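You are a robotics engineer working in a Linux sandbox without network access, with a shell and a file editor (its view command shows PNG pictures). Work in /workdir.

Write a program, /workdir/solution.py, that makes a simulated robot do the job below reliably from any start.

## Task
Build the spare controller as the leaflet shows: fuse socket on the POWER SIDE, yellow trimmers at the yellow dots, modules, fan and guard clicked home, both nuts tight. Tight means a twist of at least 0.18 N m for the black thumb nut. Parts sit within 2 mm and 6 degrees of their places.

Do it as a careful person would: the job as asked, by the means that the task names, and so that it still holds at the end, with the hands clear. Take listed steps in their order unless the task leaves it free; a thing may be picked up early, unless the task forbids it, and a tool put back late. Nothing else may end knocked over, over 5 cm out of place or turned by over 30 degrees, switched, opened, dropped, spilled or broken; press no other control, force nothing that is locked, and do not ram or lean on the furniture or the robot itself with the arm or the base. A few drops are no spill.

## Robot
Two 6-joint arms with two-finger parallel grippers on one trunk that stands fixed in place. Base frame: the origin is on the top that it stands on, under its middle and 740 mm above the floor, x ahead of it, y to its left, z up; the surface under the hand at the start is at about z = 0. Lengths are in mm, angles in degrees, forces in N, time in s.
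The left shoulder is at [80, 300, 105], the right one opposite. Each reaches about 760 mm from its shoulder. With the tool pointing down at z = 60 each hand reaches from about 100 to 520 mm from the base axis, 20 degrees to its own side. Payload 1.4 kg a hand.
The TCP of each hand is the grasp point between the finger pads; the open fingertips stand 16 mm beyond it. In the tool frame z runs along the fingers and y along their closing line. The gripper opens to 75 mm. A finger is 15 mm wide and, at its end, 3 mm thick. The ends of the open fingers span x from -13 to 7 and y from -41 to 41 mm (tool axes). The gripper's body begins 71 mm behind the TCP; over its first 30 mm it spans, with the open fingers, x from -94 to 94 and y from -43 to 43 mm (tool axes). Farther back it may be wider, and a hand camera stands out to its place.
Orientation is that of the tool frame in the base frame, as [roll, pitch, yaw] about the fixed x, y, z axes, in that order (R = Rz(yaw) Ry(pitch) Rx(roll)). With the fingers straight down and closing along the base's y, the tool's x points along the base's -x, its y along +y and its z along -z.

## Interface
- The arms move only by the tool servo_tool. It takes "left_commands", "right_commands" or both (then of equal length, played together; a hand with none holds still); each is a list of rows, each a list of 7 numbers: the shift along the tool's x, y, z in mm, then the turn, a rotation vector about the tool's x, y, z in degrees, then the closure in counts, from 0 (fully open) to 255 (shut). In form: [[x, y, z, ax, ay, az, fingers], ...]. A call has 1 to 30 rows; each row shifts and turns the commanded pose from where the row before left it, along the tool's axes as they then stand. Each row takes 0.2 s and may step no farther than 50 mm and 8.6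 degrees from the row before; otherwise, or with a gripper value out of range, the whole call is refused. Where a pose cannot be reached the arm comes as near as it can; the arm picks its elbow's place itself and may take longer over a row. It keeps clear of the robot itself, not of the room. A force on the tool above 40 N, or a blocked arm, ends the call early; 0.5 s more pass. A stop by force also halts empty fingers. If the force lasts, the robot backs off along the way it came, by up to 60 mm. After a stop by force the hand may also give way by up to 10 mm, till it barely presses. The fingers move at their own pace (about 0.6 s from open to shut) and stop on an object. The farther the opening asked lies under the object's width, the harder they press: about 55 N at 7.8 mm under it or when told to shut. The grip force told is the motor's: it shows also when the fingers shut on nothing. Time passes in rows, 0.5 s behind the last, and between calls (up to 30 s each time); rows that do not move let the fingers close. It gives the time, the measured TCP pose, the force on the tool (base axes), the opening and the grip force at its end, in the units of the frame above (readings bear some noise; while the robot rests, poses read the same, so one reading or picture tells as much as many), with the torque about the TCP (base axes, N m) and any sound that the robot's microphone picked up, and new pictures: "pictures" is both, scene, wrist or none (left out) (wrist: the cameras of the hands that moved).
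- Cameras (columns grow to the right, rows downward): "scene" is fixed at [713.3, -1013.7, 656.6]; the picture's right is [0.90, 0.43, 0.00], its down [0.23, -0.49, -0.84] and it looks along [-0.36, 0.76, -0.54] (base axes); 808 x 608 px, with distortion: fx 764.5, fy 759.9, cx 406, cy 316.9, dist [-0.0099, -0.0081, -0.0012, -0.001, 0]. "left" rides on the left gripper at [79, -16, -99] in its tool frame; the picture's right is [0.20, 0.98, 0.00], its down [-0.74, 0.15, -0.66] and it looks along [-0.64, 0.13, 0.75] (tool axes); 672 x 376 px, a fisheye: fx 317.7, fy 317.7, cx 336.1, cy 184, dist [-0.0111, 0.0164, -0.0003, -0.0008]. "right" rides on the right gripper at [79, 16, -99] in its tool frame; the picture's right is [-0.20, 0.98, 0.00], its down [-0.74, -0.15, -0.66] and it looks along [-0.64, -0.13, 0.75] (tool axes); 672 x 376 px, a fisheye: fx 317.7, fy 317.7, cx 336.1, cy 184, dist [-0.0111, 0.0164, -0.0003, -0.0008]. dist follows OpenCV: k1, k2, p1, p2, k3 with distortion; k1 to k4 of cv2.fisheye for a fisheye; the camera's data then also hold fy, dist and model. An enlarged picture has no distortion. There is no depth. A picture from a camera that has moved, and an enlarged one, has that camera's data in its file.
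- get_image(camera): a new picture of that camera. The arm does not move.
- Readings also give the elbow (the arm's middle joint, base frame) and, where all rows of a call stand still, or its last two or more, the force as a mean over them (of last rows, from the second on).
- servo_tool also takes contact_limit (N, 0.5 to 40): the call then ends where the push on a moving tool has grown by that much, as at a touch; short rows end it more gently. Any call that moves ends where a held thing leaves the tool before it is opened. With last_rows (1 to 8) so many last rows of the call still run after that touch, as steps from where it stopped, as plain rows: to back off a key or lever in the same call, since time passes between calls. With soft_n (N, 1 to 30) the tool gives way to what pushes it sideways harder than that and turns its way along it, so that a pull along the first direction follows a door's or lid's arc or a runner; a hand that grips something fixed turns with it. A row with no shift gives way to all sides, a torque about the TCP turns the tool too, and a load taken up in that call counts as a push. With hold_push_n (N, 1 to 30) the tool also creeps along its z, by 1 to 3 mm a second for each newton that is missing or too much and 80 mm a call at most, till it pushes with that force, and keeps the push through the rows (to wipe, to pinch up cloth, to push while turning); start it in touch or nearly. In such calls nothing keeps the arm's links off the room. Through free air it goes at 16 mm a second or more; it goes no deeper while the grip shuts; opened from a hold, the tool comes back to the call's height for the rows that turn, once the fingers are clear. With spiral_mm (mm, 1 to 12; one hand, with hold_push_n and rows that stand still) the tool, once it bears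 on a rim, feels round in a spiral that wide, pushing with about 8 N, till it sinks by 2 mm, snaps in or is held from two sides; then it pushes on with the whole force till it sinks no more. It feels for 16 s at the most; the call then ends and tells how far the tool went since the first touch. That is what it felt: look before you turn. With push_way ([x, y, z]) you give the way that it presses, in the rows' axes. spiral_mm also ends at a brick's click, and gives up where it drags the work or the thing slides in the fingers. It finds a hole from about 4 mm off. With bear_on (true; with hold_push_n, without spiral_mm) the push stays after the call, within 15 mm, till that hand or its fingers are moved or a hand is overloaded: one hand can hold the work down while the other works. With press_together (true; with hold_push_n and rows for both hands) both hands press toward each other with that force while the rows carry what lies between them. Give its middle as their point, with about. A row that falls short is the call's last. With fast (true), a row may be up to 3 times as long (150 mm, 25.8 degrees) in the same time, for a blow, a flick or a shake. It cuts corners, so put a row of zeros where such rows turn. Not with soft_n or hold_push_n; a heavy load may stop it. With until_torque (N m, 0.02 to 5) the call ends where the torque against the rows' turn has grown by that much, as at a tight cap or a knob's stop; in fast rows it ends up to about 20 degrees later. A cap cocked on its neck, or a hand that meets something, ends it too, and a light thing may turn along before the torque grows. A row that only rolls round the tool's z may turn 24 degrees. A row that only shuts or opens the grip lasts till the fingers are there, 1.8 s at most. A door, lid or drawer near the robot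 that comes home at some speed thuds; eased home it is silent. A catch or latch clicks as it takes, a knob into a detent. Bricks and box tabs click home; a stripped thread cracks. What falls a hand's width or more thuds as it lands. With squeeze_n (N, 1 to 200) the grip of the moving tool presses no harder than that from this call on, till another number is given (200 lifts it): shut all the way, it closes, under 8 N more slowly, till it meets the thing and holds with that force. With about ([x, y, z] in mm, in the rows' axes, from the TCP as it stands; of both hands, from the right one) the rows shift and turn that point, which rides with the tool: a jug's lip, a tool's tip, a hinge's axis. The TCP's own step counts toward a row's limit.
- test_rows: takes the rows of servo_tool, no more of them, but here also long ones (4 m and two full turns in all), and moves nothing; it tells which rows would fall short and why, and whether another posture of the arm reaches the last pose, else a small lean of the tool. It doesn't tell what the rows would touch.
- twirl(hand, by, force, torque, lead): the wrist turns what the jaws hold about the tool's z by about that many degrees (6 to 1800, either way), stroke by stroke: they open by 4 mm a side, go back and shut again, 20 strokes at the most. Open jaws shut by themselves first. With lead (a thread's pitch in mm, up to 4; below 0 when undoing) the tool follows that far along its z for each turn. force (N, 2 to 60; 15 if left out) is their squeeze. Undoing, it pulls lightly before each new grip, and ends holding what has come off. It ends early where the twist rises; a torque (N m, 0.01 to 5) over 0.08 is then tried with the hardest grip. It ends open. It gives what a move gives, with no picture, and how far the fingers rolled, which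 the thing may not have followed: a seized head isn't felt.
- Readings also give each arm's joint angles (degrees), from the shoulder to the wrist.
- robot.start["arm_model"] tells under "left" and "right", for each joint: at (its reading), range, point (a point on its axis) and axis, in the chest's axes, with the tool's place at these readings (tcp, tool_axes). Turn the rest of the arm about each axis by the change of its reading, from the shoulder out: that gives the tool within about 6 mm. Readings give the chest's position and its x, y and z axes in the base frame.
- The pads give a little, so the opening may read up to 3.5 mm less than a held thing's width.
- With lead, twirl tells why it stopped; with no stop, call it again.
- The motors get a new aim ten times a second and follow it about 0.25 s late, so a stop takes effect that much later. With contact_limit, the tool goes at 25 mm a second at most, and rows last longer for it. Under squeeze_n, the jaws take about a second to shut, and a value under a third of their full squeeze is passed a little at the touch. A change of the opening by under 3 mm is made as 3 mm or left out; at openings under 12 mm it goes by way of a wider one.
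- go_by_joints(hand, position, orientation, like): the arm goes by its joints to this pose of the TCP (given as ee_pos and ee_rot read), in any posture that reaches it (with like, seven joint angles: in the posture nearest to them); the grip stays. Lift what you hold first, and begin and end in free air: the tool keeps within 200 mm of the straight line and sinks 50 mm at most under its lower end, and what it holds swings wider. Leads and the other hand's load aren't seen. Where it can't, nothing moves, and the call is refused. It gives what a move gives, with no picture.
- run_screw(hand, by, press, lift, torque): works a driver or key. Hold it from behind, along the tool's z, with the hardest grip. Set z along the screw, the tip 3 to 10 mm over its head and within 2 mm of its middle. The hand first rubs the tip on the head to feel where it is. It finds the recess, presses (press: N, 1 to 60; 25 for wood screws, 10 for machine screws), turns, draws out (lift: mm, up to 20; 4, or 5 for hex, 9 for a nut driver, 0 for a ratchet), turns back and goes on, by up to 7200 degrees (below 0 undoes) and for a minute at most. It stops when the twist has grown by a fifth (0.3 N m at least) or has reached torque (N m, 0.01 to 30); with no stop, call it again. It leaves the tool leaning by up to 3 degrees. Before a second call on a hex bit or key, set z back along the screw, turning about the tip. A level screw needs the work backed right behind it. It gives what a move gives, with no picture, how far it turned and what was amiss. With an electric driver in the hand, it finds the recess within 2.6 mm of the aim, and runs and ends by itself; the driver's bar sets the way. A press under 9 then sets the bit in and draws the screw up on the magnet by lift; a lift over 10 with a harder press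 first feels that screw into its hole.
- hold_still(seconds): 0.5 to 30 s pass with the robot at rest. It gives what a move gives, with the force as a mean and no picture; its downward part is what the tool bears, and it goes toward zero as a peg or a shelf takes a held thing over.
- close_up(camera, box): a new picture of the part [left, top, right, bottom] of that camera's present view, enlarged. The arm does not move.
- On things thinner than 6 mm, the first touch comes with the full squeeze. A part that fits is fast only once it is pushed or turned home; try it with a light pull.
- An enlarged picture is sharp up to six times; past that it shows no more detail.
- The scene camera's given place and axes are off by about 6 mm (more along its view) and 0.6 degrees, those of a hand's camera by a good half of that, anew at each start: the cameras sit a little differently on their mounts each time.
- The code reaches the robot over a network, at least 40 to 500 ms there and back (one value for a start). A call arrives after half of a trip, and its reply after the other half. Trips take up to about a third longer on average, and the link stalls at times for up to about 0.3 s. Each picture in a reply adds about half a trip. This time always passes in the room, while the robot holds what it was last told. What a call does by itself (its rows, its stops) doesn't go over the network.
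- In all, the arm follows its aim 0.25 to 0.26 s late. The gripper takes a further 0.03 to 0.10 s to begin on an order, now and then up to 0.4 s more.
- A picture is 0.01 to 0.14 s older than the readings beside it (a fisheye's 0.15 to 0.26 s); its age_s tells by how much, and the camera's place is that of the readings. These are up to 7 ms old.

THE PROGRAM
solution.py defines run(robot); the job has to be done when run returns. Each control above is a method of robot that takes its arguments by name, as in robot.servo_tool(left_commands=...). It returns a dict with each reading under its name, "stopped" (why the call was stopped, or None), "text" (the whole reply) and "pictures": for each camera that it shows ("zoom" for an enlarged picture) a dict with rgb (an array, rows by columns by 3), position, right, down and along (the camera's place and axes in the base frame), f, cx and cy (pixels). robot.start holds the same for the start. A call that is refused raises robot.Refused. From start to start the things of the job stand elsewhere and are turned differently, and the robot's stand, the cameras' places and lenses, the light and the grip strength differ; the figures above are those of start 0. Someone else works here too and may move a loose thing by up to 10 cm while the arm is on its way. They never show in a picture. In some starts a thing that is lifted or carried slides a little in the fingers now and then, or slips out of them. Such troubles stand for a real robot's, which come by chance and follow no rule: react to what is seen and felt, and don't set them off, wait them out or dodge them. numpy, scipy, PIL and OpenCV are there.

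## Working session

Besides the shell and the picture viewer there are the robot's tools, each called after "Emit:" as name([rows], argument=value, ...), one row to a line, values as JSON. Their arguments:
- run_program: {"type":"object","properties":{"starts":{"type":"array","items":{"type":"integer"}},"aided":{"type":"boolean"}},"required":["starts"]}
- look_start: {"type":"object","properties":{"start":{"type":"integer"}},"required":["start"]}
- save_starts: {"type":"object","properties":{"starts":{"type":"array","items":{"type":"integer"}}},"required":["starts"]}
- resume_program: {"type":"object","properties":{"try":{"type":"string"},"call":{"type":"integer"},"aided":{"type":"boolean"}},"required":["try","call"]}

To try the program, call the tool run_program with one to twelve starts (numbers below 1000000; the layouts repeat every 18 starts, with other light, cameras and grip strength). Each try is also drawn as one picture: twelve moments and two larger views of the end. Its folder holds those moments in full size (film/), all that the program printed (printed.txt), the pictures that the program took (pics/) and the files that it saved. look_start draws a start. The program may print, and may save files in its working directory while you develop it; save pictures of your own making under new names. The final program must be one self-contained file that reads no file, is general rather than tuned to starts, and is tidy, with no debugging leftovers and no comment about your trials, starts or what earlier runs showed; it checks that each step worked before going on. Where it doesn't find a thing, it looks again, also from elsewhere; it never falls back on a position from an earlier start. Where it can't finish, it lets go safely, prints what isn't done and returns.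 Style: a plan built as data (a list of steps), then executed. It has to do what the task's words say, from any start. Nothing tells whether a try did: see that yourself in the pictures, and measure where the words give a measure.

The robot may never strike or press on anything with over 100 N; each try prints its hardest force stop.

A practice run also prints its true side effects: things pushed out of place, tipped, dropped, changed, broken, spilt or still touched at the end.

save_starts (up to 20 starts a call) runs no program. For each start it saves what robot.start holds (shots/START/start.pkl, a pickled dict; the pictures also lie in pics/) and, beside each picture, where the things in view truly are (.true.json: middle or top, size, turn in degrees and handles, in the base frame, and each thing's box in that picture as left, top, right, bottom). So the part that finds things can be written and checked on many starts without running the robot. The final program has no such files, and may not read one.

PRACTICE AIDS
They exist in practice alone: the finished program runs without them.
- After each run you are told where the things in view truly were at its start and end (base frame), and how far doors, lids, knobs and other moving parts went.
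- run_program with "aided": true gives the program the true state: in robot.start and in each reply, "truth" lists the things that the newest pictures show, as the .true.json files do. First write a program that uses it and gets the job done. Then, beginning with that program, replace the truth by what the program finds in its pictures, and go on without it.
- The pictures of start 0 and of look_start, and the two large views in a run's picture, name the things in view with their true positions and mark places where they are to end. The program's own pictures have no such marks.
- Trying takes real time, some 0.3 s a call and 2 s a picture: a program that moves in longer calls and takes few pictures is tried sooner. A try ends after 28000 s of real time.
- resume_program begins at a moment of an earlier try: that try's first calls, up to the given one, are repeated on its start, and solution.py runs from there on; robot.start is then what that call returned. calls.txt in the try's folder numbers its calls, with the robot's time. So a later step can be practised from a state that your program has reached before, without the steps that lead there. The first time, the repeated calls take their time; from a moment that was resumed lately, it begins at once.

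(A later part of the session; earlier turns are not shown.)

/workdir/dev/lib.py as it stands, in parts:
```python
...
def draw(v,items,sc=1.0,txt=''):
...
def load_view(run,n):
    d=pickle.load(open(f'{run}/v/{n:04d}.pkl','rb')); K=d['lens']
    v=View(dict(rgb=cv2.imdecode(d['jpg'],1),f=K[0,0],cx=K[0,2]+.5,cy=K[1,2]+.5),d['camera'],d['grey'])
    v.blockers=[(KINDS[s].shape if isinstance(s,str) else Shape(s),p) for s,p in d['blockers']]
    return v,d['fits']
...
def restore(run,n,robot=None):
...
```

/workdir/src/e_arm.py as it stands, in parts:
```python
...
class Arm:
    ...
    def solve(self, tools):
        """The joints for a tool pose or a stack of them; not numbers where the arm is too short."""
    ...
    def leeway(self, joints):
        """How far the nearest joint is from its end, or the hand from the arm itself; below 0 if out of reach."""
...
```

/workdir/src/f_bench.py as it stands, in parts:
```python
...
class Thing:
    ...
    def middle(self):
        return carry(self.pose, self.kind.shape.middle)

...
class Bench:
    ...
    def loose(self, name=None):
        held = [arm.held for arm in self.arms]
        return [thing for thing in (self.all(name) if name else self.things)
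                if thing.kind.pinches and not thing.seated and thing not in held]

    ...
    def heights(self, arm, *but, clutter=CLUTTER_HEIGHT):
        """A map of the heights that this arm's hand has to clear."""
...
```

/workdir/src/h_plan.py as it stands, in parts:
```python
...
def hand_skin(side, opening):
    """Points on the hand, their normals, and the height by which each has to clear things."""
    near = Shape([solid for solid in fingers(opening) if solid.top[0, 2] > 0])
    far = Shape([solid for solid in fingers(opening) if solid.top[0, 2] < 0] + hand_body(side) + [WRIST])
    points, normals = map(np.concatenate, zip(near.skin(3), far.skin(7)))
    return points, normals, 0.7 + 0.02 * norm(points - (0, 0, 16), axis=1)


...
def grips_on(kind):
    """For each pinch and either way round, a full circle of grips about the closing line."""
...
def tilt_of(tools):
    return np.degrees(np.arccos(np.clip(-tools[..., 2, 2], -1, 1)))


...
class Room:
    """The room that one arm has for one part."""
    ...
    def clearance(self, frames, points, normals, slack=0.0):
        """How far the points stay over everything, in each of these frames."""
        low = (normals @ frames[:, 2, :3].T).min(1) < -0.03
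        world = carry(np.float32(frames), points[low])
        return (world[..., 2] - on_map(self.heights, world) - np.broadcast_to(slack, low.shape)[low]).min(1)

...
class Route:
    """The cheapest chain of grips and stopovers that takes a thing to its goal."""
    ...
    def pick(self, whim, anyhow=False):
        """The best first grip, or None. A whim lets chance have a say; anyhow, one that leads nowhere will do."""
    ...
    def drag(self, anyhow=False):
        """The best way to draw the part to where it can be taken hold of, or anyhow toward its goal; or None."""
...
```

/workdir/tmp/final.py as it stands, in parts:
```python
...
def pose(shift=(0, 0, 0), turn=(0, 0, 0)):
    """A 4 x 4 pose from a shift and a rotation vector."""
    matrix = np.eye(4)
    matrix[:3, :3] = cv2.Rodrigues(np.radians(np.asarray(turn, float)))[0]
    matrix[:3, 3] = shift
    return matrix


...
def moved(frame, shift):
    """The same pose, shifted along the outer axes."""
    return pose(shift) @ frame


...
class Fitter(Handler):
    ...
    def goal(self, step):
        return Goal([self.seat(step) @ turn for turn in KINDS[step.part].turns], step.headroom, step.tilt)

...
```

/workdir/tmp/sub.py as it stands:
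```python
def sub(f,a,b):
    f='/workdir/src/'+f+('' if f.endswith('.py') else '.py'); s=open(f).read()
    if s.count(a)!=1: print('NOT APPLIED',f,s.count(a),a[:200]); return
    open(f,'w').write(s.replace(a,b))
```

```bash
cd /workdir/tmp; cat > c5.py <<'E'
from c2 import *
job=restore('044_start54',460); b=job.bench
t=b.loose('driver')[0]; st=PLAN[5]; goal=job.goal(st)
print([(x.kind.name,x.middle.round(),x.seated) for x in b.things])
v,f=load_view('/workdir/runs/044_start54',511); f=[x for x in f if x[0]=='driver']
t.pose=f[0][1]; t.error=1.5
H=b.heights(b.arms[1],t)
im=cv2.applyColorMap(np.uint8(H.clip(0,60)*4),cv2.COLORMAP_JET)
p=(t.middle[:2]-MAP_CORNER).astype(int); cv2.circle(im,tuple(p),12,(255,255,255),1)
cv2.imwrite('a.png',im[300:1200,500:1450])
cv2.imwrite('b.png',draw(v,[(DRIVER,t.pose,(0,255,255))]))
grips=grips_on(t.kind)
for n,g in enumerate(grips):
    T=t.pose@g.pose
    if n%10==0 and abs(T[2,1])<.6 and tilt_of(T)<62:
        room=Room(b.arms[1],H)
        out=[]
        for d in (0,80,200):
            TT=moved(T,(-d,0,0))[None]
            out.append((float(room.arm.leeway(room.arm.solve(TT))[0].round()), float(room.clearance(TT,*hand_skin(-1,round(g.width+8)))[0].round(1))))
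        print(n//120,n%120,g.clean,round(tilt_of(T)),T[2,1].round(2),out)
E
python c5.py
```

```text
[('base', array([ 380., -191.,   33.]), True), ('leaflet', array([574., -36., 132.]), False), ('hood', array([302.,  77.,  23.]), False), ('tray', array([ 544., -372.,    6.]), False), ('rail', array([235., -70.,   6.]), False), ('rail', array([174.,  -4.,   6.]), False), ('driver', array([ 745., -364.,    8.]), False), ('fan', array([ 564., -163.,   10.]), False), ('terminal block', array([396., -88.,   7.]), False), ('nut', array([467., -45.,   7.]), False), ('board', array([ 380., -191.,   19.]), True), ('fuse', array([ 306., -407.,    4.]), False), ('driver', array([ 364., -135.,   23.]), True), ('driver', array([ 381., -154.,   23.]), True), ('driver', array([ 399., -173.,   23.]), True), ('radio', array([ 373., -471.,    8.]), False), ('guard', array([ 636., -264.,    5.]), False), ('nut', array([ 384., -326.,    7.]), False), ('driver', array([ 417., -191.,   23.]), True)]
0 30 False 55 -0.02 [(-99.0, -37.8), (-99.0, -17.2), (-99.0, -17.2)]
0 40 False 25 -0.02 [(-99.0, 3.0), (-99.0, -9.3), (-30.0, -9.3)]
0 50 False 5 -0.02 [(-99.0, 4.2), (-99.0, -8.0), (-19.0, -8.0)]
0 60 True 35 -0.02 [(-16.0, -11.3), (-16.0, -14.7), (-16.0, -12.3)]
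1 30 False 55 0.02 [(-99.0, -54.9), (-99.0, -38.8), (-99.0, -50.6)]
1 40 False 25 0.02 [(-99.0, -2.1), (-99.0, -9.3), (-99.0, -9.3)]
1 50 False 5 0.02 [(-99.0, 4.2), (-99.0, -8.0), (21.0, -8.0)]
1 60 False 35 0.02 [(-99.0, -0.1), (17.0, -12.3), (63.0, -12.3)]
4 30 True 55 -0.02 [(-99.0, -33.1), (-99.0, -14.7), (-99.0, -14.7)]
4 40 True 25 -0.02 [(-99.0, 4.1), (-99.0, -8.1), (-99.0, -8.1)]
4 50 True 5 -0.02 [(-99.0, 5.4), (-99.0, -6.8), (-20.0, -6.8)]
4 60 True 35 -0.02 [(-99.0, -1.6), (-17.0, -13.1), (-17.0, -10.7)]
5 30 True 55 0.02 [(-99.0, -58.2), (-99.0, -36.4), (-99.0, -47.7)]
5 40 True 25 0.02 [(-99.0, -1.1), (-99.0, -8.1), (-99.0, -8.1)]
5 50 True 5 0.02 [(-99.0, 5.4), (-99.0, -6.8), (19.0, -6.8)]
5 60 True 35 0.02 [(-99.0, 1.5), (12.0, -10.7), (63.0, -10.7)]
8 80 True 46 -0.57 [(21.0, -3.6), (55.0, -15.9), (46.0, -15.9)]
8 90 True 35 -0.57 [(-99.0, -3.7), (9.0, -15.9), (62.0, -15.9)]
8 100 True 44 -0.57 [(-99.0, -136.9), (-99.0, -61.9), (9.0, -17.1)]
9 80 True 46 0.57 [(-3.0, -23.5), (-2.0, -21.9), (3.0, -15.9)]
9 90 True 35 0.57 [(-13.0, -3.6), (-12.0, -15.9), (-11.0, -15.9)]
9 100 True 44 0.57 [(-99.0, -3.5), (-99.0, -15.7), (-38.0, -15.7)]
```

View /workdir/tmp/a.png

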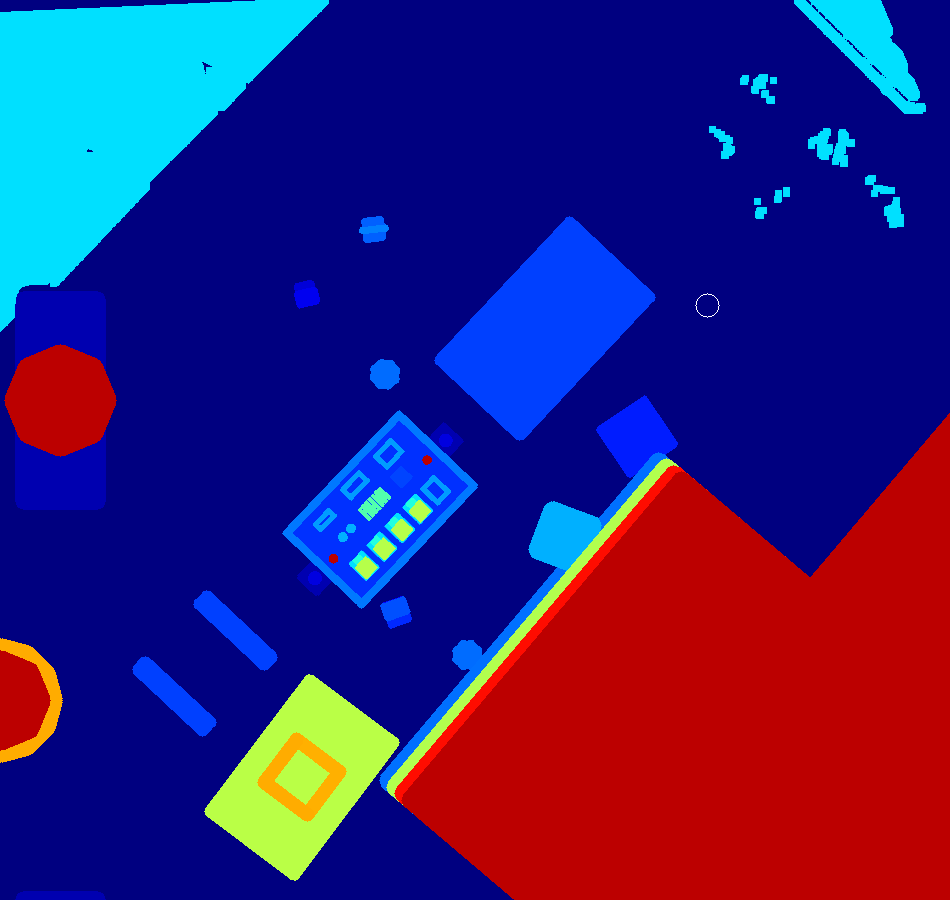

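View /workdir/tmp/b.png

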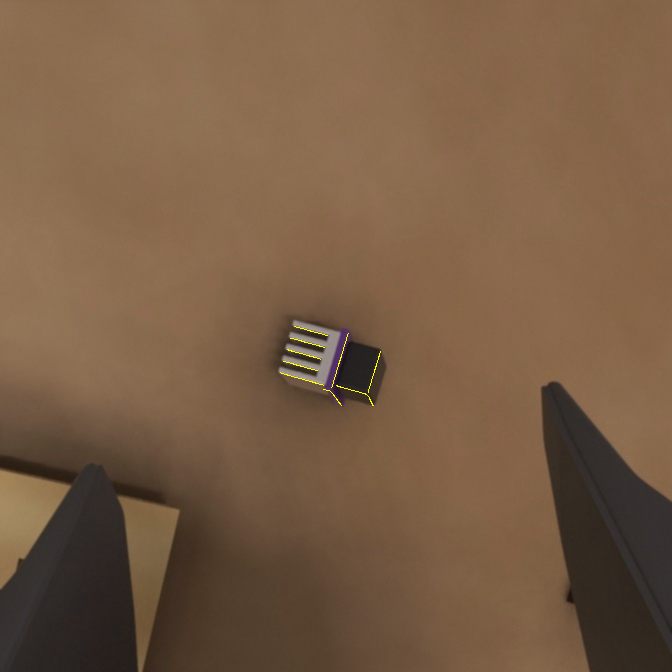

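```bash
cd /workdir/tmp; cat > c6.py <<'E'
from c2 import *
job=restore('044_start54',460); b=job.bench
t=b.loose('driver')[0]; st=PLAN[5]; goal=job.goal(st)
v,f=load_view('/workdir/runs/044_start54',511); f=[x for x in f if x[0]=='driver']
t.pose=f[0][1]; t.error=1.5
for k in range(5):
    r=Route(b,t,goal,job.random,True); p=r.pick(0)
    if p: T=t.pose@p.approach; print('pick',round(lib.LAST[0],1),p.room.arm.name,p.gap,p.grip.width,tilt_of(T)); break
    d=r.drag(); p2=r.pick(0,True); d2=r.drag(True)
    print(t.middle,d and d.shift,p2 and tilt_of(t.pose@p2.approach),d2 and (d2.shift,tilt_of(t.pose@d2.approach)))
    d=d or d2
    t.pose=moved(t.pose,d.shift)
E
python c6.py; cat ../src/m_job.py
```

```text
[ 707.68 -394.66   10.38] None 47.10569140262256 (array([-102.78,   60.51,    0.  ]), np.float64(43.993378381578054))
[ 604.9  -334.14   10.38] None None (array([-75.54,  95.56,   0.  ]), np.float64(12.633233714338159))
[ 529.36 -238.59   10.38] None 8.155668439151507 (array([-55.2 ,  58.73,   0.  ]), np.float64(2.0220518612813585))
[ 474.17 -179.85   10.38] None 1.325261429735662 (array([-37.5 ,  20.54,   0.  ]), np.float64(0.2900602413223753))
[ 436.66 -159.31   10.38] None None (array([20.31, -7.34,  0.  ]), np.float64(0.02264781240090546))


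# ---------------------------------------------------------------- the job

ATTEMPTS = 10


class Job(Fitter):
    """Works through the plan, and starts a step afresh when something goes wrong in it."""

    def __init__(self, robot):
        super().__init__(robot)
        self.troubles = 0
        self.journey = None     # the route and the pick of the part that was taken last
        self.offered = None     # the arm and the part, from when that is let go on its seat until it is fast

    def take(self, thing, goal, direct):
        """Does the first stage of a thing's way to the goal; gives the arm if that then holds it."""
        for _ in range(3):
            route = Route(self.bench, thing, goal, self.random, direct)
            move = (route.pick(whim=0.4 * self.troubles) or route.drag()
                    or route.pick(whim=1, anyhow=True) or route.drag(anyhow=True))
            if move is None:
                raise Trouble(f"the {thing.kind.name} cannot be taken hold of")
            if isinstance(move, Drag):
                DEV("drag " + thing.kind.name + " " + move.arm.name, data=np.r_[move.shift, tilt_of(thing.pose @ move.approach), thing.middle])
                return self.drag(thing, move)
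            DEV("route " + thing.kind.name + " " + move.room.arm.name, data=np.r_[LAST[0], move.gap, move.grip.width, tilt_of(thing.pose @ move.approach), thing.middle])
            self.journey = route, move
            if self.pick(thing, move):
                return move.room.arm
        raise Trouble(f"the {thing.kind.name} does not lie where it seems to")

    def put_aside(self, arm):
        route, pick = self.journey
        frame = route.stopover(pick)
        self.set_down(arm, moved(arm.tool, -(arm.tool @ arm.hold)[2, 3] * UP) @ arm.hold if frame is None else frame)

    def fetch(self, step):
        """Gets a part for this step into a hand, held so that it can be fitted; gives arm and seat."""
        goal, point = self.goal(step), self.seat(step)[:3, 3]
        for _ in range(7):
            thing = self.find(step.part, point)
            arm = self.take(thing, goal, direct=True)
            if arm:
                pick = self.journey[1]
                costs = goal.costs(pick.room, [replace(pick.grip, pose=inv(arm.hold))], give=1.5)[:, 0]
                if costs.min() < np.inf:
                    return arm, goal.poses[costs.argmin()]
                self.put_aside(arm)
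            point = thing.middle
        raise Trouble(f"the {step.part} cannot be brought into a fit hold")

    def clear_way(self, step):
        """Takes out whatever else lies in or on the work."""
        base = self.bench.one("base")
        for _ in range(12):
            strays = [each for each in self.bench.loose() if base.spans(each.middle) and each.kind.name != step.part]
            if not strays:
                return
            thing = self.find(strays[0].kind.name, strays[0].middle)
            later = next(each for each in PLAN if each.part == thing.kind.name)
            seat = base.pose @ pose((*later.seat[:2], 30))
            goal = Goal([seat @ turn for turn in thing.kind.turns], later.headroom, later.tilt)
            if base.spans(thing.middle) and (arm := self.take(thing, goal, direct=False)):
                self.put_aside(arm)
        raise Trouble("the work cannot be cleared")

    def fit(self, step):
        if self.offered is None:
            self.clear_way(step)
            arm, seat = self.fetch(step)
            checkpoint(self, step.title + " held")
            self.offer(arm, step, seat)
            self.offered = arm, arm.held
            self.let_go(arm)
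            checkpoint(self, step.title + " offered")
        arm, thing = self.offered
        getattr(self, step.fasten)(arm, step, thing)
        thing.pose, thing.seated, thing.error = nearest(thing.kind, self.seat(step), thing.pose), True, 1.0
        self.offered = None
        checkpoint(self, step.title + " done")

    def recover(self):
        """Empties the hands and takes them clear."""
        for arm in self.arms:
            thing = arm.held
            if arm.tool[2, 3] > 250 and not thing:
                continue
            arm.command = None
            arm.send([np.zeros(6)])
            if thing and arm.opening > 2:
                self.lift(arm, 25)
                self.put_aside(arm)
                continue
            if thing:
                thing.pose, arm.held = arm.tool @ arm.hold, None
                thing.pose, thing.error = moved(thing.pose, -thing.foot * UP), 20.0
            arm.open_to(max(arm.opening + 2 * GAP, 13))
            self.lift(arm, HOVER)

    def persist(self, title, action, *arguments):
        """Tries an action until it works; False if it never does."""
        for self.troubles in range(ATTEMPTS):
            try:
                if self.troubles:
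                    self.recover()
                action(*arguments)
                return True
            except Exception as trouble:
                print(f"{title}: {trouble}")
                DEV("TROUBLE " + title, data=trouble_text(trouble))
                if isinstance(trouble, Misfit):
                    self.offered = None
        return False

    def withdraw(self):
        with suppress(Exception):
            self.recover()
        for arm in self.arms:
            if arm.held:
                self.touch_down(arm, moved(arm.tool, -(arm.tool @ arm.hold)[2, 3] * UP))
                self.let_go(arm)
            self.park(arm)

    def work(self, plan):
        """Does the steps in their order; gives those that are not done."""
        if not self.persist("getting bearings", self.get_bearings):
            return plan
        checkpoint(self, "bearings")
        for number, step in enumerate(plan):
            if not self.persist(step.title, self.fit, step):
                return plan[number:]
        return []


def run(robot):
    job = Job(robot)
    left = job.work(PLAN)
    with suppress(Exception):
        job.withdraw()
    print("Not done: " + ", ".join(step.title for step in left) if left else "The controller is built.")
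```

```bash
cd /workdir; cat src/d_view.py
```

```text
# ---------------------------------------------------------------- pictures

def tones(rgb):
    """Log brightness, redness and blueness."""
    logs = np.log(np.asarray(rgb, np.float32) + 10)
    return np.stack([logs.mean(-1), logs[..., 0] - logs[..., 1], logs[..., 2] - logs[..., 1]], -1)


def grey_tone(rgb):
    """The tone of a grey as bright as the bench, which is the one large brown thing in view."""
    tone = tones(rgb[::4, ::4]).reshape(-1, 3)
    brown = (abs(tone[:, 1] - 0.23) < 0.13) & (abs(tone[:, 2] + 0.3) < 0.15)
    return np.median(tone[brown], 0) + (0, -0.21, 0.25) if brown.mean() > 0.05 else None


def likeness(tone, paint):
    """From 0 to 1, how well tones go with a paint, or each with its own paint."""
    hue, spread, pale, deep, dark, bright = np.moveaxis(np.float32(list(PAINTS.values()))[paint], -1, 0)
    light, red, blue = np.moveaxis(tone, -1, 0)
    cosine, sine = np.cos(np.radians(hue)), np.sin(np.radians(hue))
    along, across = red * cosine + blue * sine, blue * cosine - red * sine
    glare = np.clip(1.6 * light - 0.15, 0, 0.55) * (pale > 0.24)       # which pales the vivid paints
    nearest = np.clip(along, pale * (1 - glare), deep)
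    miss = (across / (0.035 + np.radians(spread) * abs(nearest))) ** 2 + ((along - nearest) / 0.05) ** 2
    return (1 + (miss + ((light - np.clip(light, dark, bright)) / 0.15) ** 2) / 6) ** -2


def bench_light(rgb, grey):
    """For every eighth pixel: its brightness over the grey's, and whether it has the bench's hue."""
    tone = tones(rgb[::8, ::8]) - grey
    return tone[..., 0], likeness(tone * (0.2, 1, 1), PAINT["bench"]) > 0.8


def exposed(rgb, grey):
    """A camera's grey at the exposure of this picture, as far as the bench in it tells."""
    light, bench = bench_light(rgb, grey)
    return grey + (np.median(light[bench]) if bench.mean() > 0.1 else 0, 0, 0)


def evenly_lit(rgb, grey):
    """A wide picture without the slow changes of the light on the bench."""
    light, bench = np.float32(bench_light(rgb, grey))
    light = cv2.GaussianBlur(bench * light, (0, 0), 9) / (cv2.GaussianBlur(bench, (0, 0), 9) + 0.02)
    return rgb * cv2.resize(np.exp(-light), rgb.shape[1::-1])[..., None]


def camera_pose(picture):
    frame = pose(picture["position"])
    frame[:3, :3] = Rotation.from_matrix(
        np.c_[picture["right"], picture["down"], picture["along"]]).as_matrix()
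    return frame


def lens_matrix(picture, zoom=1.0):
    focal, cx, cy = (picture[name] * zoom for name in ("f", "cx", "cy"))
    return np.array([[focal, 0, cx - 0.5], [0, focal, cy - 0.5], [0, 0, 1]])


def scene_view(robot, zoom=2.5):
    """The scene camera's whole view, pieced together from enlarged tiles."""
    scene = robot.get_image(camera="scene")["pictures"]["scene"]
    size = np.array(scene["rgb"].shape[1::-1])
    tile, whole = (size * 0.36).astype(int), np.zeros((*(size[::-1] * zoom).astype(int), 3), np.uint8)
    for corner in itertools.product(*np.linspace(0, size - tile, 3).astype(int).T):
        part = robot.close_up(camera="scene", box=np.r_[corner, corner + tile].tolist())["pictures"]["zoom"]
        gain = np.median(scene["rgb"][corner[1]:, corner[0]:][:tile[1], :tile[0]]) / np.median(part["rgb"])
        turn = (inv(camera_pose(scene)) @ camera_pose(part))[:3, :3]
        cv2.warpPerspective(cv2.convertScaleAbs(part["rgb"], alpha=gain),
                            lens_matrix(scene, zoom) @ turn @ inv(lens_matrix(part)), whole.shape[1::-1],
                            whole, cv2.INTER_LINEAR, cv2.BORDER_TRANSPARENT)
    grey = grey_tone(scene["rgb"])
    picture = {name: scene[name] * zoom for name in ("f", "cx", "cy")}
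    return View(dict(picture, rgb=evenly_lit(whole, grey)), camera_pose(scene), grey)


def scene_detail(robot, scene, point, radius):
    """An enlarged picture from the scene camera of what lies within a radius of a point."""
    seen, size = carry(inv(camera_pose(scene)), point), np.array(scene["rgb"].shape[1::-1])
    half = int(scene["f"] * radius / seen[2])
    middle = np.clip((scene["cx"], scene["cy"]) + scene["f"] * seen[:2] / seen[2], half, size - half).astype(int)
    part = robot.close_up(camera="scene", box=np.r_[middle - half, middle + half].tolist())["pictures"]["zoom"]
    return View(part, camera_pose(part), exposed(part["rgb"], grey_tone(scene["rgb"])))


def lookup(image, pixels):
    """Interpolated values of an image at an array of pixel places."""
    flat = np.float32(pixels).reshape(len(pixels), -1, 2)
    values = cv2.remap(image, flat, None, cv2.INTER_LINEAR, borderMode=cv2.BORDER_REPLICATE)
    return values.reshape(pixels.shape[:-1] + image.shape[2:])


def paint_over(image, points, value, margin):
    """Fills the hull of these points, and a margin round it."""
    hull = np.int32(np.round(cv2.convexHull(np.float32(points)) * 16))
    cv2.fillConvexPoly(image, hull, float(value), shift=4)
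    if margin >= 0.5:
        cv2.polylines(image, [hull], True, float(value), int(round(2 * margin)), shift=4)


def scatter_of(spread, axes):
    """The matrix that turns unit errors into shifts and turns with this spread along these axes."""
    return np.kron(np.eye(2), axes[:3, :3]) * np.repeat(spread, 6 // len(spread))


def best_step(rates, worth, gaps, merits, strengths, reach, prior, expected):
    """Slides a model's edges onto those found near them, from many starts at once, and keeps the best."""
    worth = worth * 60 / len(worth)
    scatter = np.linalg.cholesky(inv(rates.T @ rates / len(rates) * 30 / reach ** 2 + prior))
    products = (rates[:, :, None] * rates[:, None]).reshape(-1, 36)
    random, step = np.random.default_rng(0), np.zeros(6)
    for starts, width in ((80, 1.0), (40, 0.6)) if reach > 4 else ((1, 0.0),):
        steps = step + width * (random.normal(size=(starts, 6)) @ scatter.T) * np.linspace(0, 1.5, starts)[:, None]
        for tolerance in np.maximum(np.array([0.4, 0.25, 0.16, 0.12, 0.1, 0.1]) * reach * (0.4 + 0.6 * width), 0.75):
            misses = gaps - (steps @ rates.T)[..., None]
            nearness = 1 / (1 + (misses / tolerance) ** 2)
            choice = (merits * nearness).argmax(2)[..., None]
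            gap, miss, near, merit, strength = (
                np.take_along_axis(np.broadcast_to(table, misses.shape), choice, 2)[..., 0]
                for table in (gaps, misses, nearness, merits, strengths))
            trust = worth * strength * near ** 2 / tolerance ** 2
            hessians = (trust @ products).reshape(-1, 6, 6) + prior
            steps = np.linalg.solve(hessians, (trust * gap @ rates + prior @ expected)[..., None])[..., 0]
        strain = ((steps - expected) @ prior * (steps - expected)).sum(1) / 2
        best = ((merit * strength) ** 0.5 * near @ worth - strain).argmax()
        step = steps[best]
    return step, hessians[best], miss[best], strength[best]


@dataclass
class Fit:
    """A shape's pose in a view, with the shares of its edges and paints that bear it out."""
    pose: np.ndarray
    edges: float = 0.0
    paints: float = 0.0
    shown: float = 0.0
    spread: np.ndarray = None

    @property
    def score(self):
        return self.edges * self.paints

    @property
    def evidence(self):
        """Its score, less for what is hidden of it."""
        return self.score * self.shown ** 0.5

    @property
    def merit(self):
        """Its score for a thing that was expected there, whose paints count for less."""
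        return self.edges * self.paints ** 0.5

    @property
    def likely(self):
        return self.merit > 0.45 or self.score > 0.38 or self.edges > 0.74


class View:
    """An enlarged picture, free of distortion, and the pose of its camera."""

    def __init__(self, picture, camera, grey):
        self.rgb = np.float32(picture["rgb"])
        self.lens = lens_matrix(picture)
        self.focal, self.centre = self.lens[0, 0], self.lens[:2, 2]
        self.size = np.array(self.rgb.shape[1::-1])
        self.camera, self.grey, self.blurs = camera, np.float32(grey), {}
        self.arms, self.blockers = [], []       # the shapes and poses of the arms, and of all that hides things

    @property
    def eye(self):
        return self.camera[:3, 3]

    def blurred(self, width):
        width = 2 ** (round(2 * np.log2(width)) / 2)
        if width not in self.blurs:
            self.blurs[width] = cv2.GaussianBlur(self.rgb, (0, 0), width)
        return self.blurs[width]

    def tones_at(self, pixels, blur=0.8):
        return tones(lookup(self.blurred(blur), pixels)) - self.grey

    def project(self, points):
        seen = carry(inv(self.camera), points)
        return self.centre + self.focal * seen[..., :2] / np.maximum(seen[..., 2:], 1)

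    def rays(self, pixels):
        rays = np.c_[(pixels - self.centre) / self.focal, np.ones(len(pixels))]
        return rays / norm(rays, axis=1)[:, None] @ self.camera[:3, :3].T

    def on_level(self, pixels, height):
        rays = self.rays(np.atleast_2d(pixels))
        return self.eye + rays * ((height - self.eye[2]) / np.minimum(rays[:, 2:], -1e-3))

    def scale(self, point):
        """Pixels to a millimetre at a point."""
        return self.focal / max(carry(inv(self.camera), point)[2], 1)

    def inside(self, pixels, margin=0):
        return ((pixels >= margin) & (pixels <= self.size - 1 - margin)).all(-1)

    def cast(self, shape, frame, pixels):
        return shape.cast(carry(inv(frame), self.eye), self.rays(pixels) @ frame[:3, :3])

    def hidden(self, pixels, depth):
        """Where a known thing stands nearer than these depths."""
        covered = np.zeros(len(pixels), bool)
        for shape, frame in self.blockers:
            covered |= self.cast(shape, frame, pixels)[0] < depth
        return covered

    def outline(self, shape, frame, samples):
        """Samples of the edges that show: edge, share along it, normal, and the paint each side."""
        eye = carry(inv(frame), self.eye)
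        normals = shape.normals[shape.sides]
        facing = (normals * (eye - shape.edges[:, :1])).sum(2) > 0
        sharp = (normals[:, 0] * normals[:, 1]).sum(1) < 0.6
        ends = self.project(carry(frame, shape.edges.reshape(-1, 3))).reshape(-1, 2, 2)
        lengths = norm(ends[:, 1] - ends[:, 0], axis=1)
        lengths *= (facing[:, 0] != facing[:, 1]) | (facing.all(1) & sharp)
        lengths = np.where(lengths > 1.5, np.minimum(lengths, self.size.max()), 0)
        marks = np.arange(0.5, samples) * lengths.sum() / samples
        edge = np.minimum(np.searchsorted(lengths.cumsum(), marks), len(lengths) - 1)
        share = 1 - (lengths.cumsum()[edge] - marks) / (lengths[edge] + 1e-9)
        share = np.clip(share, 0.06, 0.94)
        points = shape.edges[edge, 0] + share[:, None] * np.diff(shape.edges[edge], axis=1)[:, 0]
        pixels, depth = self.project(carry(frame, points)), norm(points - eye, axis=1)
        along = (ends[edge, 1] - ends[edge, 0]) / (lengths[edge, None] + 1e-9)
        across = along[:, ::-1] * (1, -1)
        depths, faces = zip(*(self.cast(shape, frame, pixels + side * across) for side in (-0.3, 0.3)))
        slack = 0.25 + 2.5 / self.scale(carry(frame, shape.middle))
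        shows = abs(np.minimum(*depths) - depth) < slack
        beside = [self.cast(shape, frame, pixels + side * across) for side in (-2.0, 2.0)]
        paints = np.array([np.where(face < 0, ANY, shape.paints[face]) for _, face in beside]).T
        bend = (shape.normals[faces[0]] * shape.normals[faces[1]]).sum(1)
        step = abs(np.minimum(depths[0], 1e5) - np.minimum(depths[1], 1e5))
        shows &= (paints[:, 0] != paints[:, 1]) | (bend < 0.6) | (step > 2 * slack)
        clear = shows & self.inside(pixels, 3)
        for side in (-3.0, 3.0):
            clear[clear] = ~self.hidden((pixels + side * across)[clear], depth[clear])
        return edge[clear], share[clear], across[clear], paints[clear], clear.sum() / max(shows.sum(), 1)

    def find_edges(self, pixels, across, paints, reach):
        """Along each normal: how far off the likeliest edges lie, their merits and their strengths."""
        stride = max(1.0, round(reach / 14))
        steps = np.arange(-np.ceil(reach / stride) - 3, np.ceil(reach / stride) + 4) * stride
        lines = pixels[:, None] + steps[:, None] * across[:, None]
        along = 1.5 * stride * across[:, None, ::-1] * (1, -1)
        image = self.blurred(0.7 * stride)
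        colours = sum(lookup(image, lines + side * along) for side in (-1, 0, 1)) / 3
        slope = norm(colours[:, 2:] - colours[:, :-2], axis=2) / (colours[:, 1:-1].mean(2) + 40)
        strength = slope[:, 2:-2]
        peak = (strength >= slope[:, 1:-3]) & (strength > slope[:, 3:-1]) & (strength > 0.03)
        tone = tones(colours) - self.grey
        merit = peak * strength / (strength + 0.12)
        differ = paints[:, :1] != paints[:, 1:]
        for side, (own, far) in enumerate(((tone[:, 1:-5], tone[:, 5:-1]), (tone[:, 5:-1], tone[:, 1:-5]))):
            paint = paints[:, side, None]
            good, other = likeness(own, paint), likeness(far, paint)
            merit *= np.where(differ & (paint != ANY), (0.2 + 0.8 * good) * (1 - 0.7 * other), 1)
        rows = np.arange(len(pixels))[:, None]
        best = np.argsort(-merit * np.exp(-0.5 * (steps[3:-3] / reach) ** 2), 1)[:, :4]
        before, at, after = (slope[rows, best + k] for k in (1, 2, 3))
        fine = np.clip(0.5 * (before - after) / np.minimum(before - 2 * at + after, -1e-6), -0.5, 0.5)
        return steps[3 + best] + fine * stride, merit[rows, best], (merit[rows, best] > 0) * at / (at + 0.12)

    def refine(self, shape, guess, spread, reach, samples=900, axes=np.eye(4), start=None):
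        """Fits the shape's edges, within reach (mm) of a start, to a guess with this spread (mm, degrees)."""
        pivot, prior = pose(shape.middle), inv(scatter_of(spread, axes) @ scatter_of(spread, axes).T)
        frame, scale = guess if start is None else start, self.scale(carry(guess, shape.middle))
        reach = float(np.clip(reach * scale, 3, 48))
        for reach in [reach] + [r for r in (28, 14, 7) if r < reach] + [3]:
            edge, share, across, paints, shown = self.outline(shape, frame, samples if reach < 4 else min(samples, 350))
            if len(edge) < 15:
                return Fit(guess)
            points = carry(frame, shape.edge_points(edge, share, carry(inv(frame), self.eye)))
            pixels = self.project(points)
            levers = np.c_[across * self.focal, ((self.centre - pixels) * across).sum(1)] @ self.camera[:3, :3].T
            levers /= carry(inv(self.camera), points)[:, 2:]
            rates = np.c_[levers, np.radians(np.cross(points - carry(frame, shape.middle), levers))]
            worth = np.where(paints[:, 0] != paints[:, 1], 1.0, 0.3)
            step, hessian, miss, strength = best_step(
                rates, worth, *self.find_edges(pixels, across, paints, reach), reach,
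                prior, offset(frame @ pivot, guess @ pivot))
            frame = nudged(frame @ pivot, step) @ inv(pivot)
        beyond = pixels + max(3, 1.2 * scale) * across * np.where(paints[:, :1] == ANY, -1, 1)
        spill = likeness(self.tones_at(beyond), paints.min(1)) * ((paints == ANY).sum(1) == 1)
        edges = (abs(miss) < max(1.2, 0.25 * scale)) * np.minimum(strength / 0.45, 1) * (1 - 0.8 * spill)
        return Fit(frame, np.average(edges, weights=worth), self.agreement(shape, frame), shown, inv(hessian))

    def hunt(self, shape, guess, spread, starts=(), axes=np.eye(4)):
        """Refines from many starts, as edges that run side by side lead a single fit astray."""
        pivot, scatter, random = pose(shape.middle), scatter_of(spread, axes), np.random.default_rng(0)

        def attempt(start):
            fit = self.refine(shape, guess, spread, 1.6, 300, axes, start)
            stray = np.linalg.solve(scatter, offset(guess @ pivot, fit.pose @ pivot))
            return fit.merit - 0.004 * stray @ stray, fit

        best = max(map(attempt, [guess, *starts]), key=lambda each: each[0])
        for width in np.linspace(1.2, 0.4, 36):
            if best[1].edges < (0.92 if width > 0.9 else 0.85):
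                start = nudged(best[1].pose @ pivot, scatter @ random.normal(size=6) * width) @ inv(pivot)
                best = max(best, attempt(start), key=lambda each: each[0])
        return self.refine(shape, guess, spread, 0.5, axes=axes, start=best[1].pose)

    def agreement(self, shape, frame):
        """How well the shape's paints show where this pose puts them."""
        corners = self.project(carry(frame, shape.corners))
        low, high = np.clip([corners.min(0), corners.max(0)], 0, self.size - 1)
        pixels = np.stack(np.meshgrid(*np.linspace(low, high, 44).T), -1).reshape(-1, 2)
        depth, face = self.cast(shape, frame, pixels)
        shows = (face >= 0) & (shape.paints[face] != ANY)
        shows[shows] = ~self.hidden(pixels[shows], depth[shows])
        if shows.sum() < 10:
            return 0.0
        paints = shape.paints[face[shows]]
        good = np.minimum(1.5 * likeness(self.tones_at(pixels[shows]), paints), 1)
        return np.average(good, weights=np.bincount(paints)[paints] ** -0.5)

    def search(self, shape, guesses, reach, cells=26):
        """Slides the shape's painted image over the picture; gives the shifted guesses, best first."""
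        middle = carry(guesses[0], shape.middle)
        cell = 2 * shape.radius * self.scale(middle) / cells
        half, slide = cells // 2 + 3, int(np.ceil(reach * self.scale(middle) / cell))
        steps = np.arange(-half - slide, half + slide + 1) * cell
        field_ = self.project(middle) + np.stack(np.meshgrid(steps, steps), -1)
        tone = self.tones_at(field_, max(0.5, 0.25 * cell))
        flat = field_.reshape(-1, 2)
        known = self.inside(flat) & ~self.hidden(flat, norm(middle - self.eye) - shape.radius / 3)
        known = known.reshape(tone.shape[:2])
        paints = np.setdiff1d(shape.paints, ANY)
        maps = {paint: np.float32(known * (np.minimum(1.5 * likeness(tone, paint), 1) - 0.4))
                for paint in paints}
        own = np.max([maps[paint] for paint in paints], 0)
        window = field_[slide:len(steps) - slide, slide:len(steps) - slide] - self.project(middle)
        results = []
        for guess in guesses:
            anchor = carry(guess, shape.middle)
            face = self.cast(shape, guess, window.reshape(-1, 2) + self.project(anchor))[1]
            drawn = np.where(face < 0, -1, shape.paints[face]).reshape(window.shape[:2])
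            halo = np.float32(cv2.dilate(np.uint8(drawn >= 0), np.ones((5, 5))) & (drawn < 0))
            score = -0.4 * cv2.matchTemplate(own, halo / max(halo.sum(), 1), cv2.TM_CCORR)
            areas = {paint: (drawn == paint).sum() for paint in paints}
            total = sum(area ** 0.5 for area in areas.values())
            for paint, area in areas.items():
                if area:
                    mask = np.float32((drawn == paint) / area ** 0.5 / total)
                    score += cv2.matchTemplate(maps[paint], mask, cv2.TM_CCORR)
            row, column = np.unravel_index(score.argmax(), score.shape)
            spot = self.on_level(field_[row + half, column + half], anchor[2])[0]
            results.append((score[row, column], moved(guess, spot - anchor)))
        return sorted(results, key=lambda result: -result[0])

    def locate(self, kind, guesses, reach, spread, keep=8, apart=20):
        """The best fit of a part that lies within reach of one of these guesses."""
        starts, best, most = [], None, 0.0
        for score, start in self.search(kind.shape, guesses, reach):
            if score > 0.1 and len(starts) < keep and all(kind.apart(start, other) > apart for other in starts):
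                starts.append(start)
                fit = self.refine(kind.shape, start, spread, 1.5 + kind.shape.radius / 10, 300)
                if fit.score + score > most:
                    best, most = fit.pose, fit.score + score
        return self.refine(kind.shape, best, spread, 1 + kind.shape.radius / 30) if starts else Fit(guesses[0])

    def covered(self, paints=None, margin=3.0):
        """The pixels that known things take up, or those of their solids that have these paints."""
        mask = np.zeros(self.rgb.shape[:2], np.uint8)
        for shape, frame in self.blockers:
            for solid in shape.solids:
                corners = carry(frame, np.r_[solid.foot, solid.top])
                depth = carry(inv(self.camera), corners)[:, 2] - 40
                if (paints is None or solid.paint in paints) and depth.max() > 0:
                    cuts = [a + (b - a) * s / (s - t) for a, s in zip(corners[depth > 0], depth[depth > 0])
                            for b, t in zip(corners[depth < 0], depth[depth < 0])]
                    pixels = self.project(np.array([*corners[depth > 0], *cuts]))
                    paint_over(mask, pixels, 1, min(margin * self.focal / (depth.max() + 40), 40))
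        return mask > 0

    @cached_property
    def tone(self):
        return tones(self.blurred(0.8)) - self.grey

    @cached_property
    def bench(self):
        return likeness(self.tone, PAINT["bench"])

    def seeds(self, kind):
        """The pixels at the middle of such patches of the kind's paint as no known thing explains."""
        alike = "other", kind.key, {"green": "board", "white": "metal"}.get(kind.key)
        mask = likeness(self.tone, PAINT[kind.key]) > np.maximum(self.bench, 0.5)
        mask = np.uint8(mask & ~self.covered(alike))
        mask = cv2.morphologyEx(mask, cv2.MORPH_CLOSE, np.ones((7, 7)))
        _, _, boxes, middles = cv2.connectedComponentsWithStats(mask)
        sizes = [area / (self.scale(point) * kind.shape.radius) ** 2
                 for area, point in zip(boxes[:, 4], self.on_level(middles, 0))]
        return [middles[i] for i in np.argsort(sizes)[::-1] if i and 0.025 < sizes[i] < 6]
```

```bash
cd /workdir/tmp; cat sub.py; python - <<'E'
from sub import sub
sub('h_plan','self.thing.pose[2, :3]) < 10]','self.thing.pose[2, :3]) < 40]')
E
python c6.py; python c4.py | tail -22
```

```text
def sub(f,a,b):
    f='/workdir/src/'+f+('' if f.endswith('.py') else '.py'); s=open(f).read()
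    if s.count(a)!=1: print('NOT APPLIED',f,s.count(a),a[:200]); return
    open(f,'w').write(s.replace(a,b))
pick 2806.1 right 7.92 16.2 47.10569140262256
..........................................#################################.............................................
..............................................#################################.........................................
rest [-1.    0.   -0.07]
........................................................................................................................
........................................................................................................................
..................#######################...............................................................................
...................................###########..........................................................................
rest [ 1.    0.   -0.07]
........................................................................................................................
........................................................................................................................
...........................................................................###########..................................
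................................................................................#######################.................
rest [ 0.    1.   -0.07]
........................................................################................................................
.....................................................................#######............................................
........................................................................................................................
........................................................................................................................
rest [ 0.    0.82 -0.57]
........................................................####............................................................
........................................................................................................................
........................................................................................................................
........................................................................................................................
```

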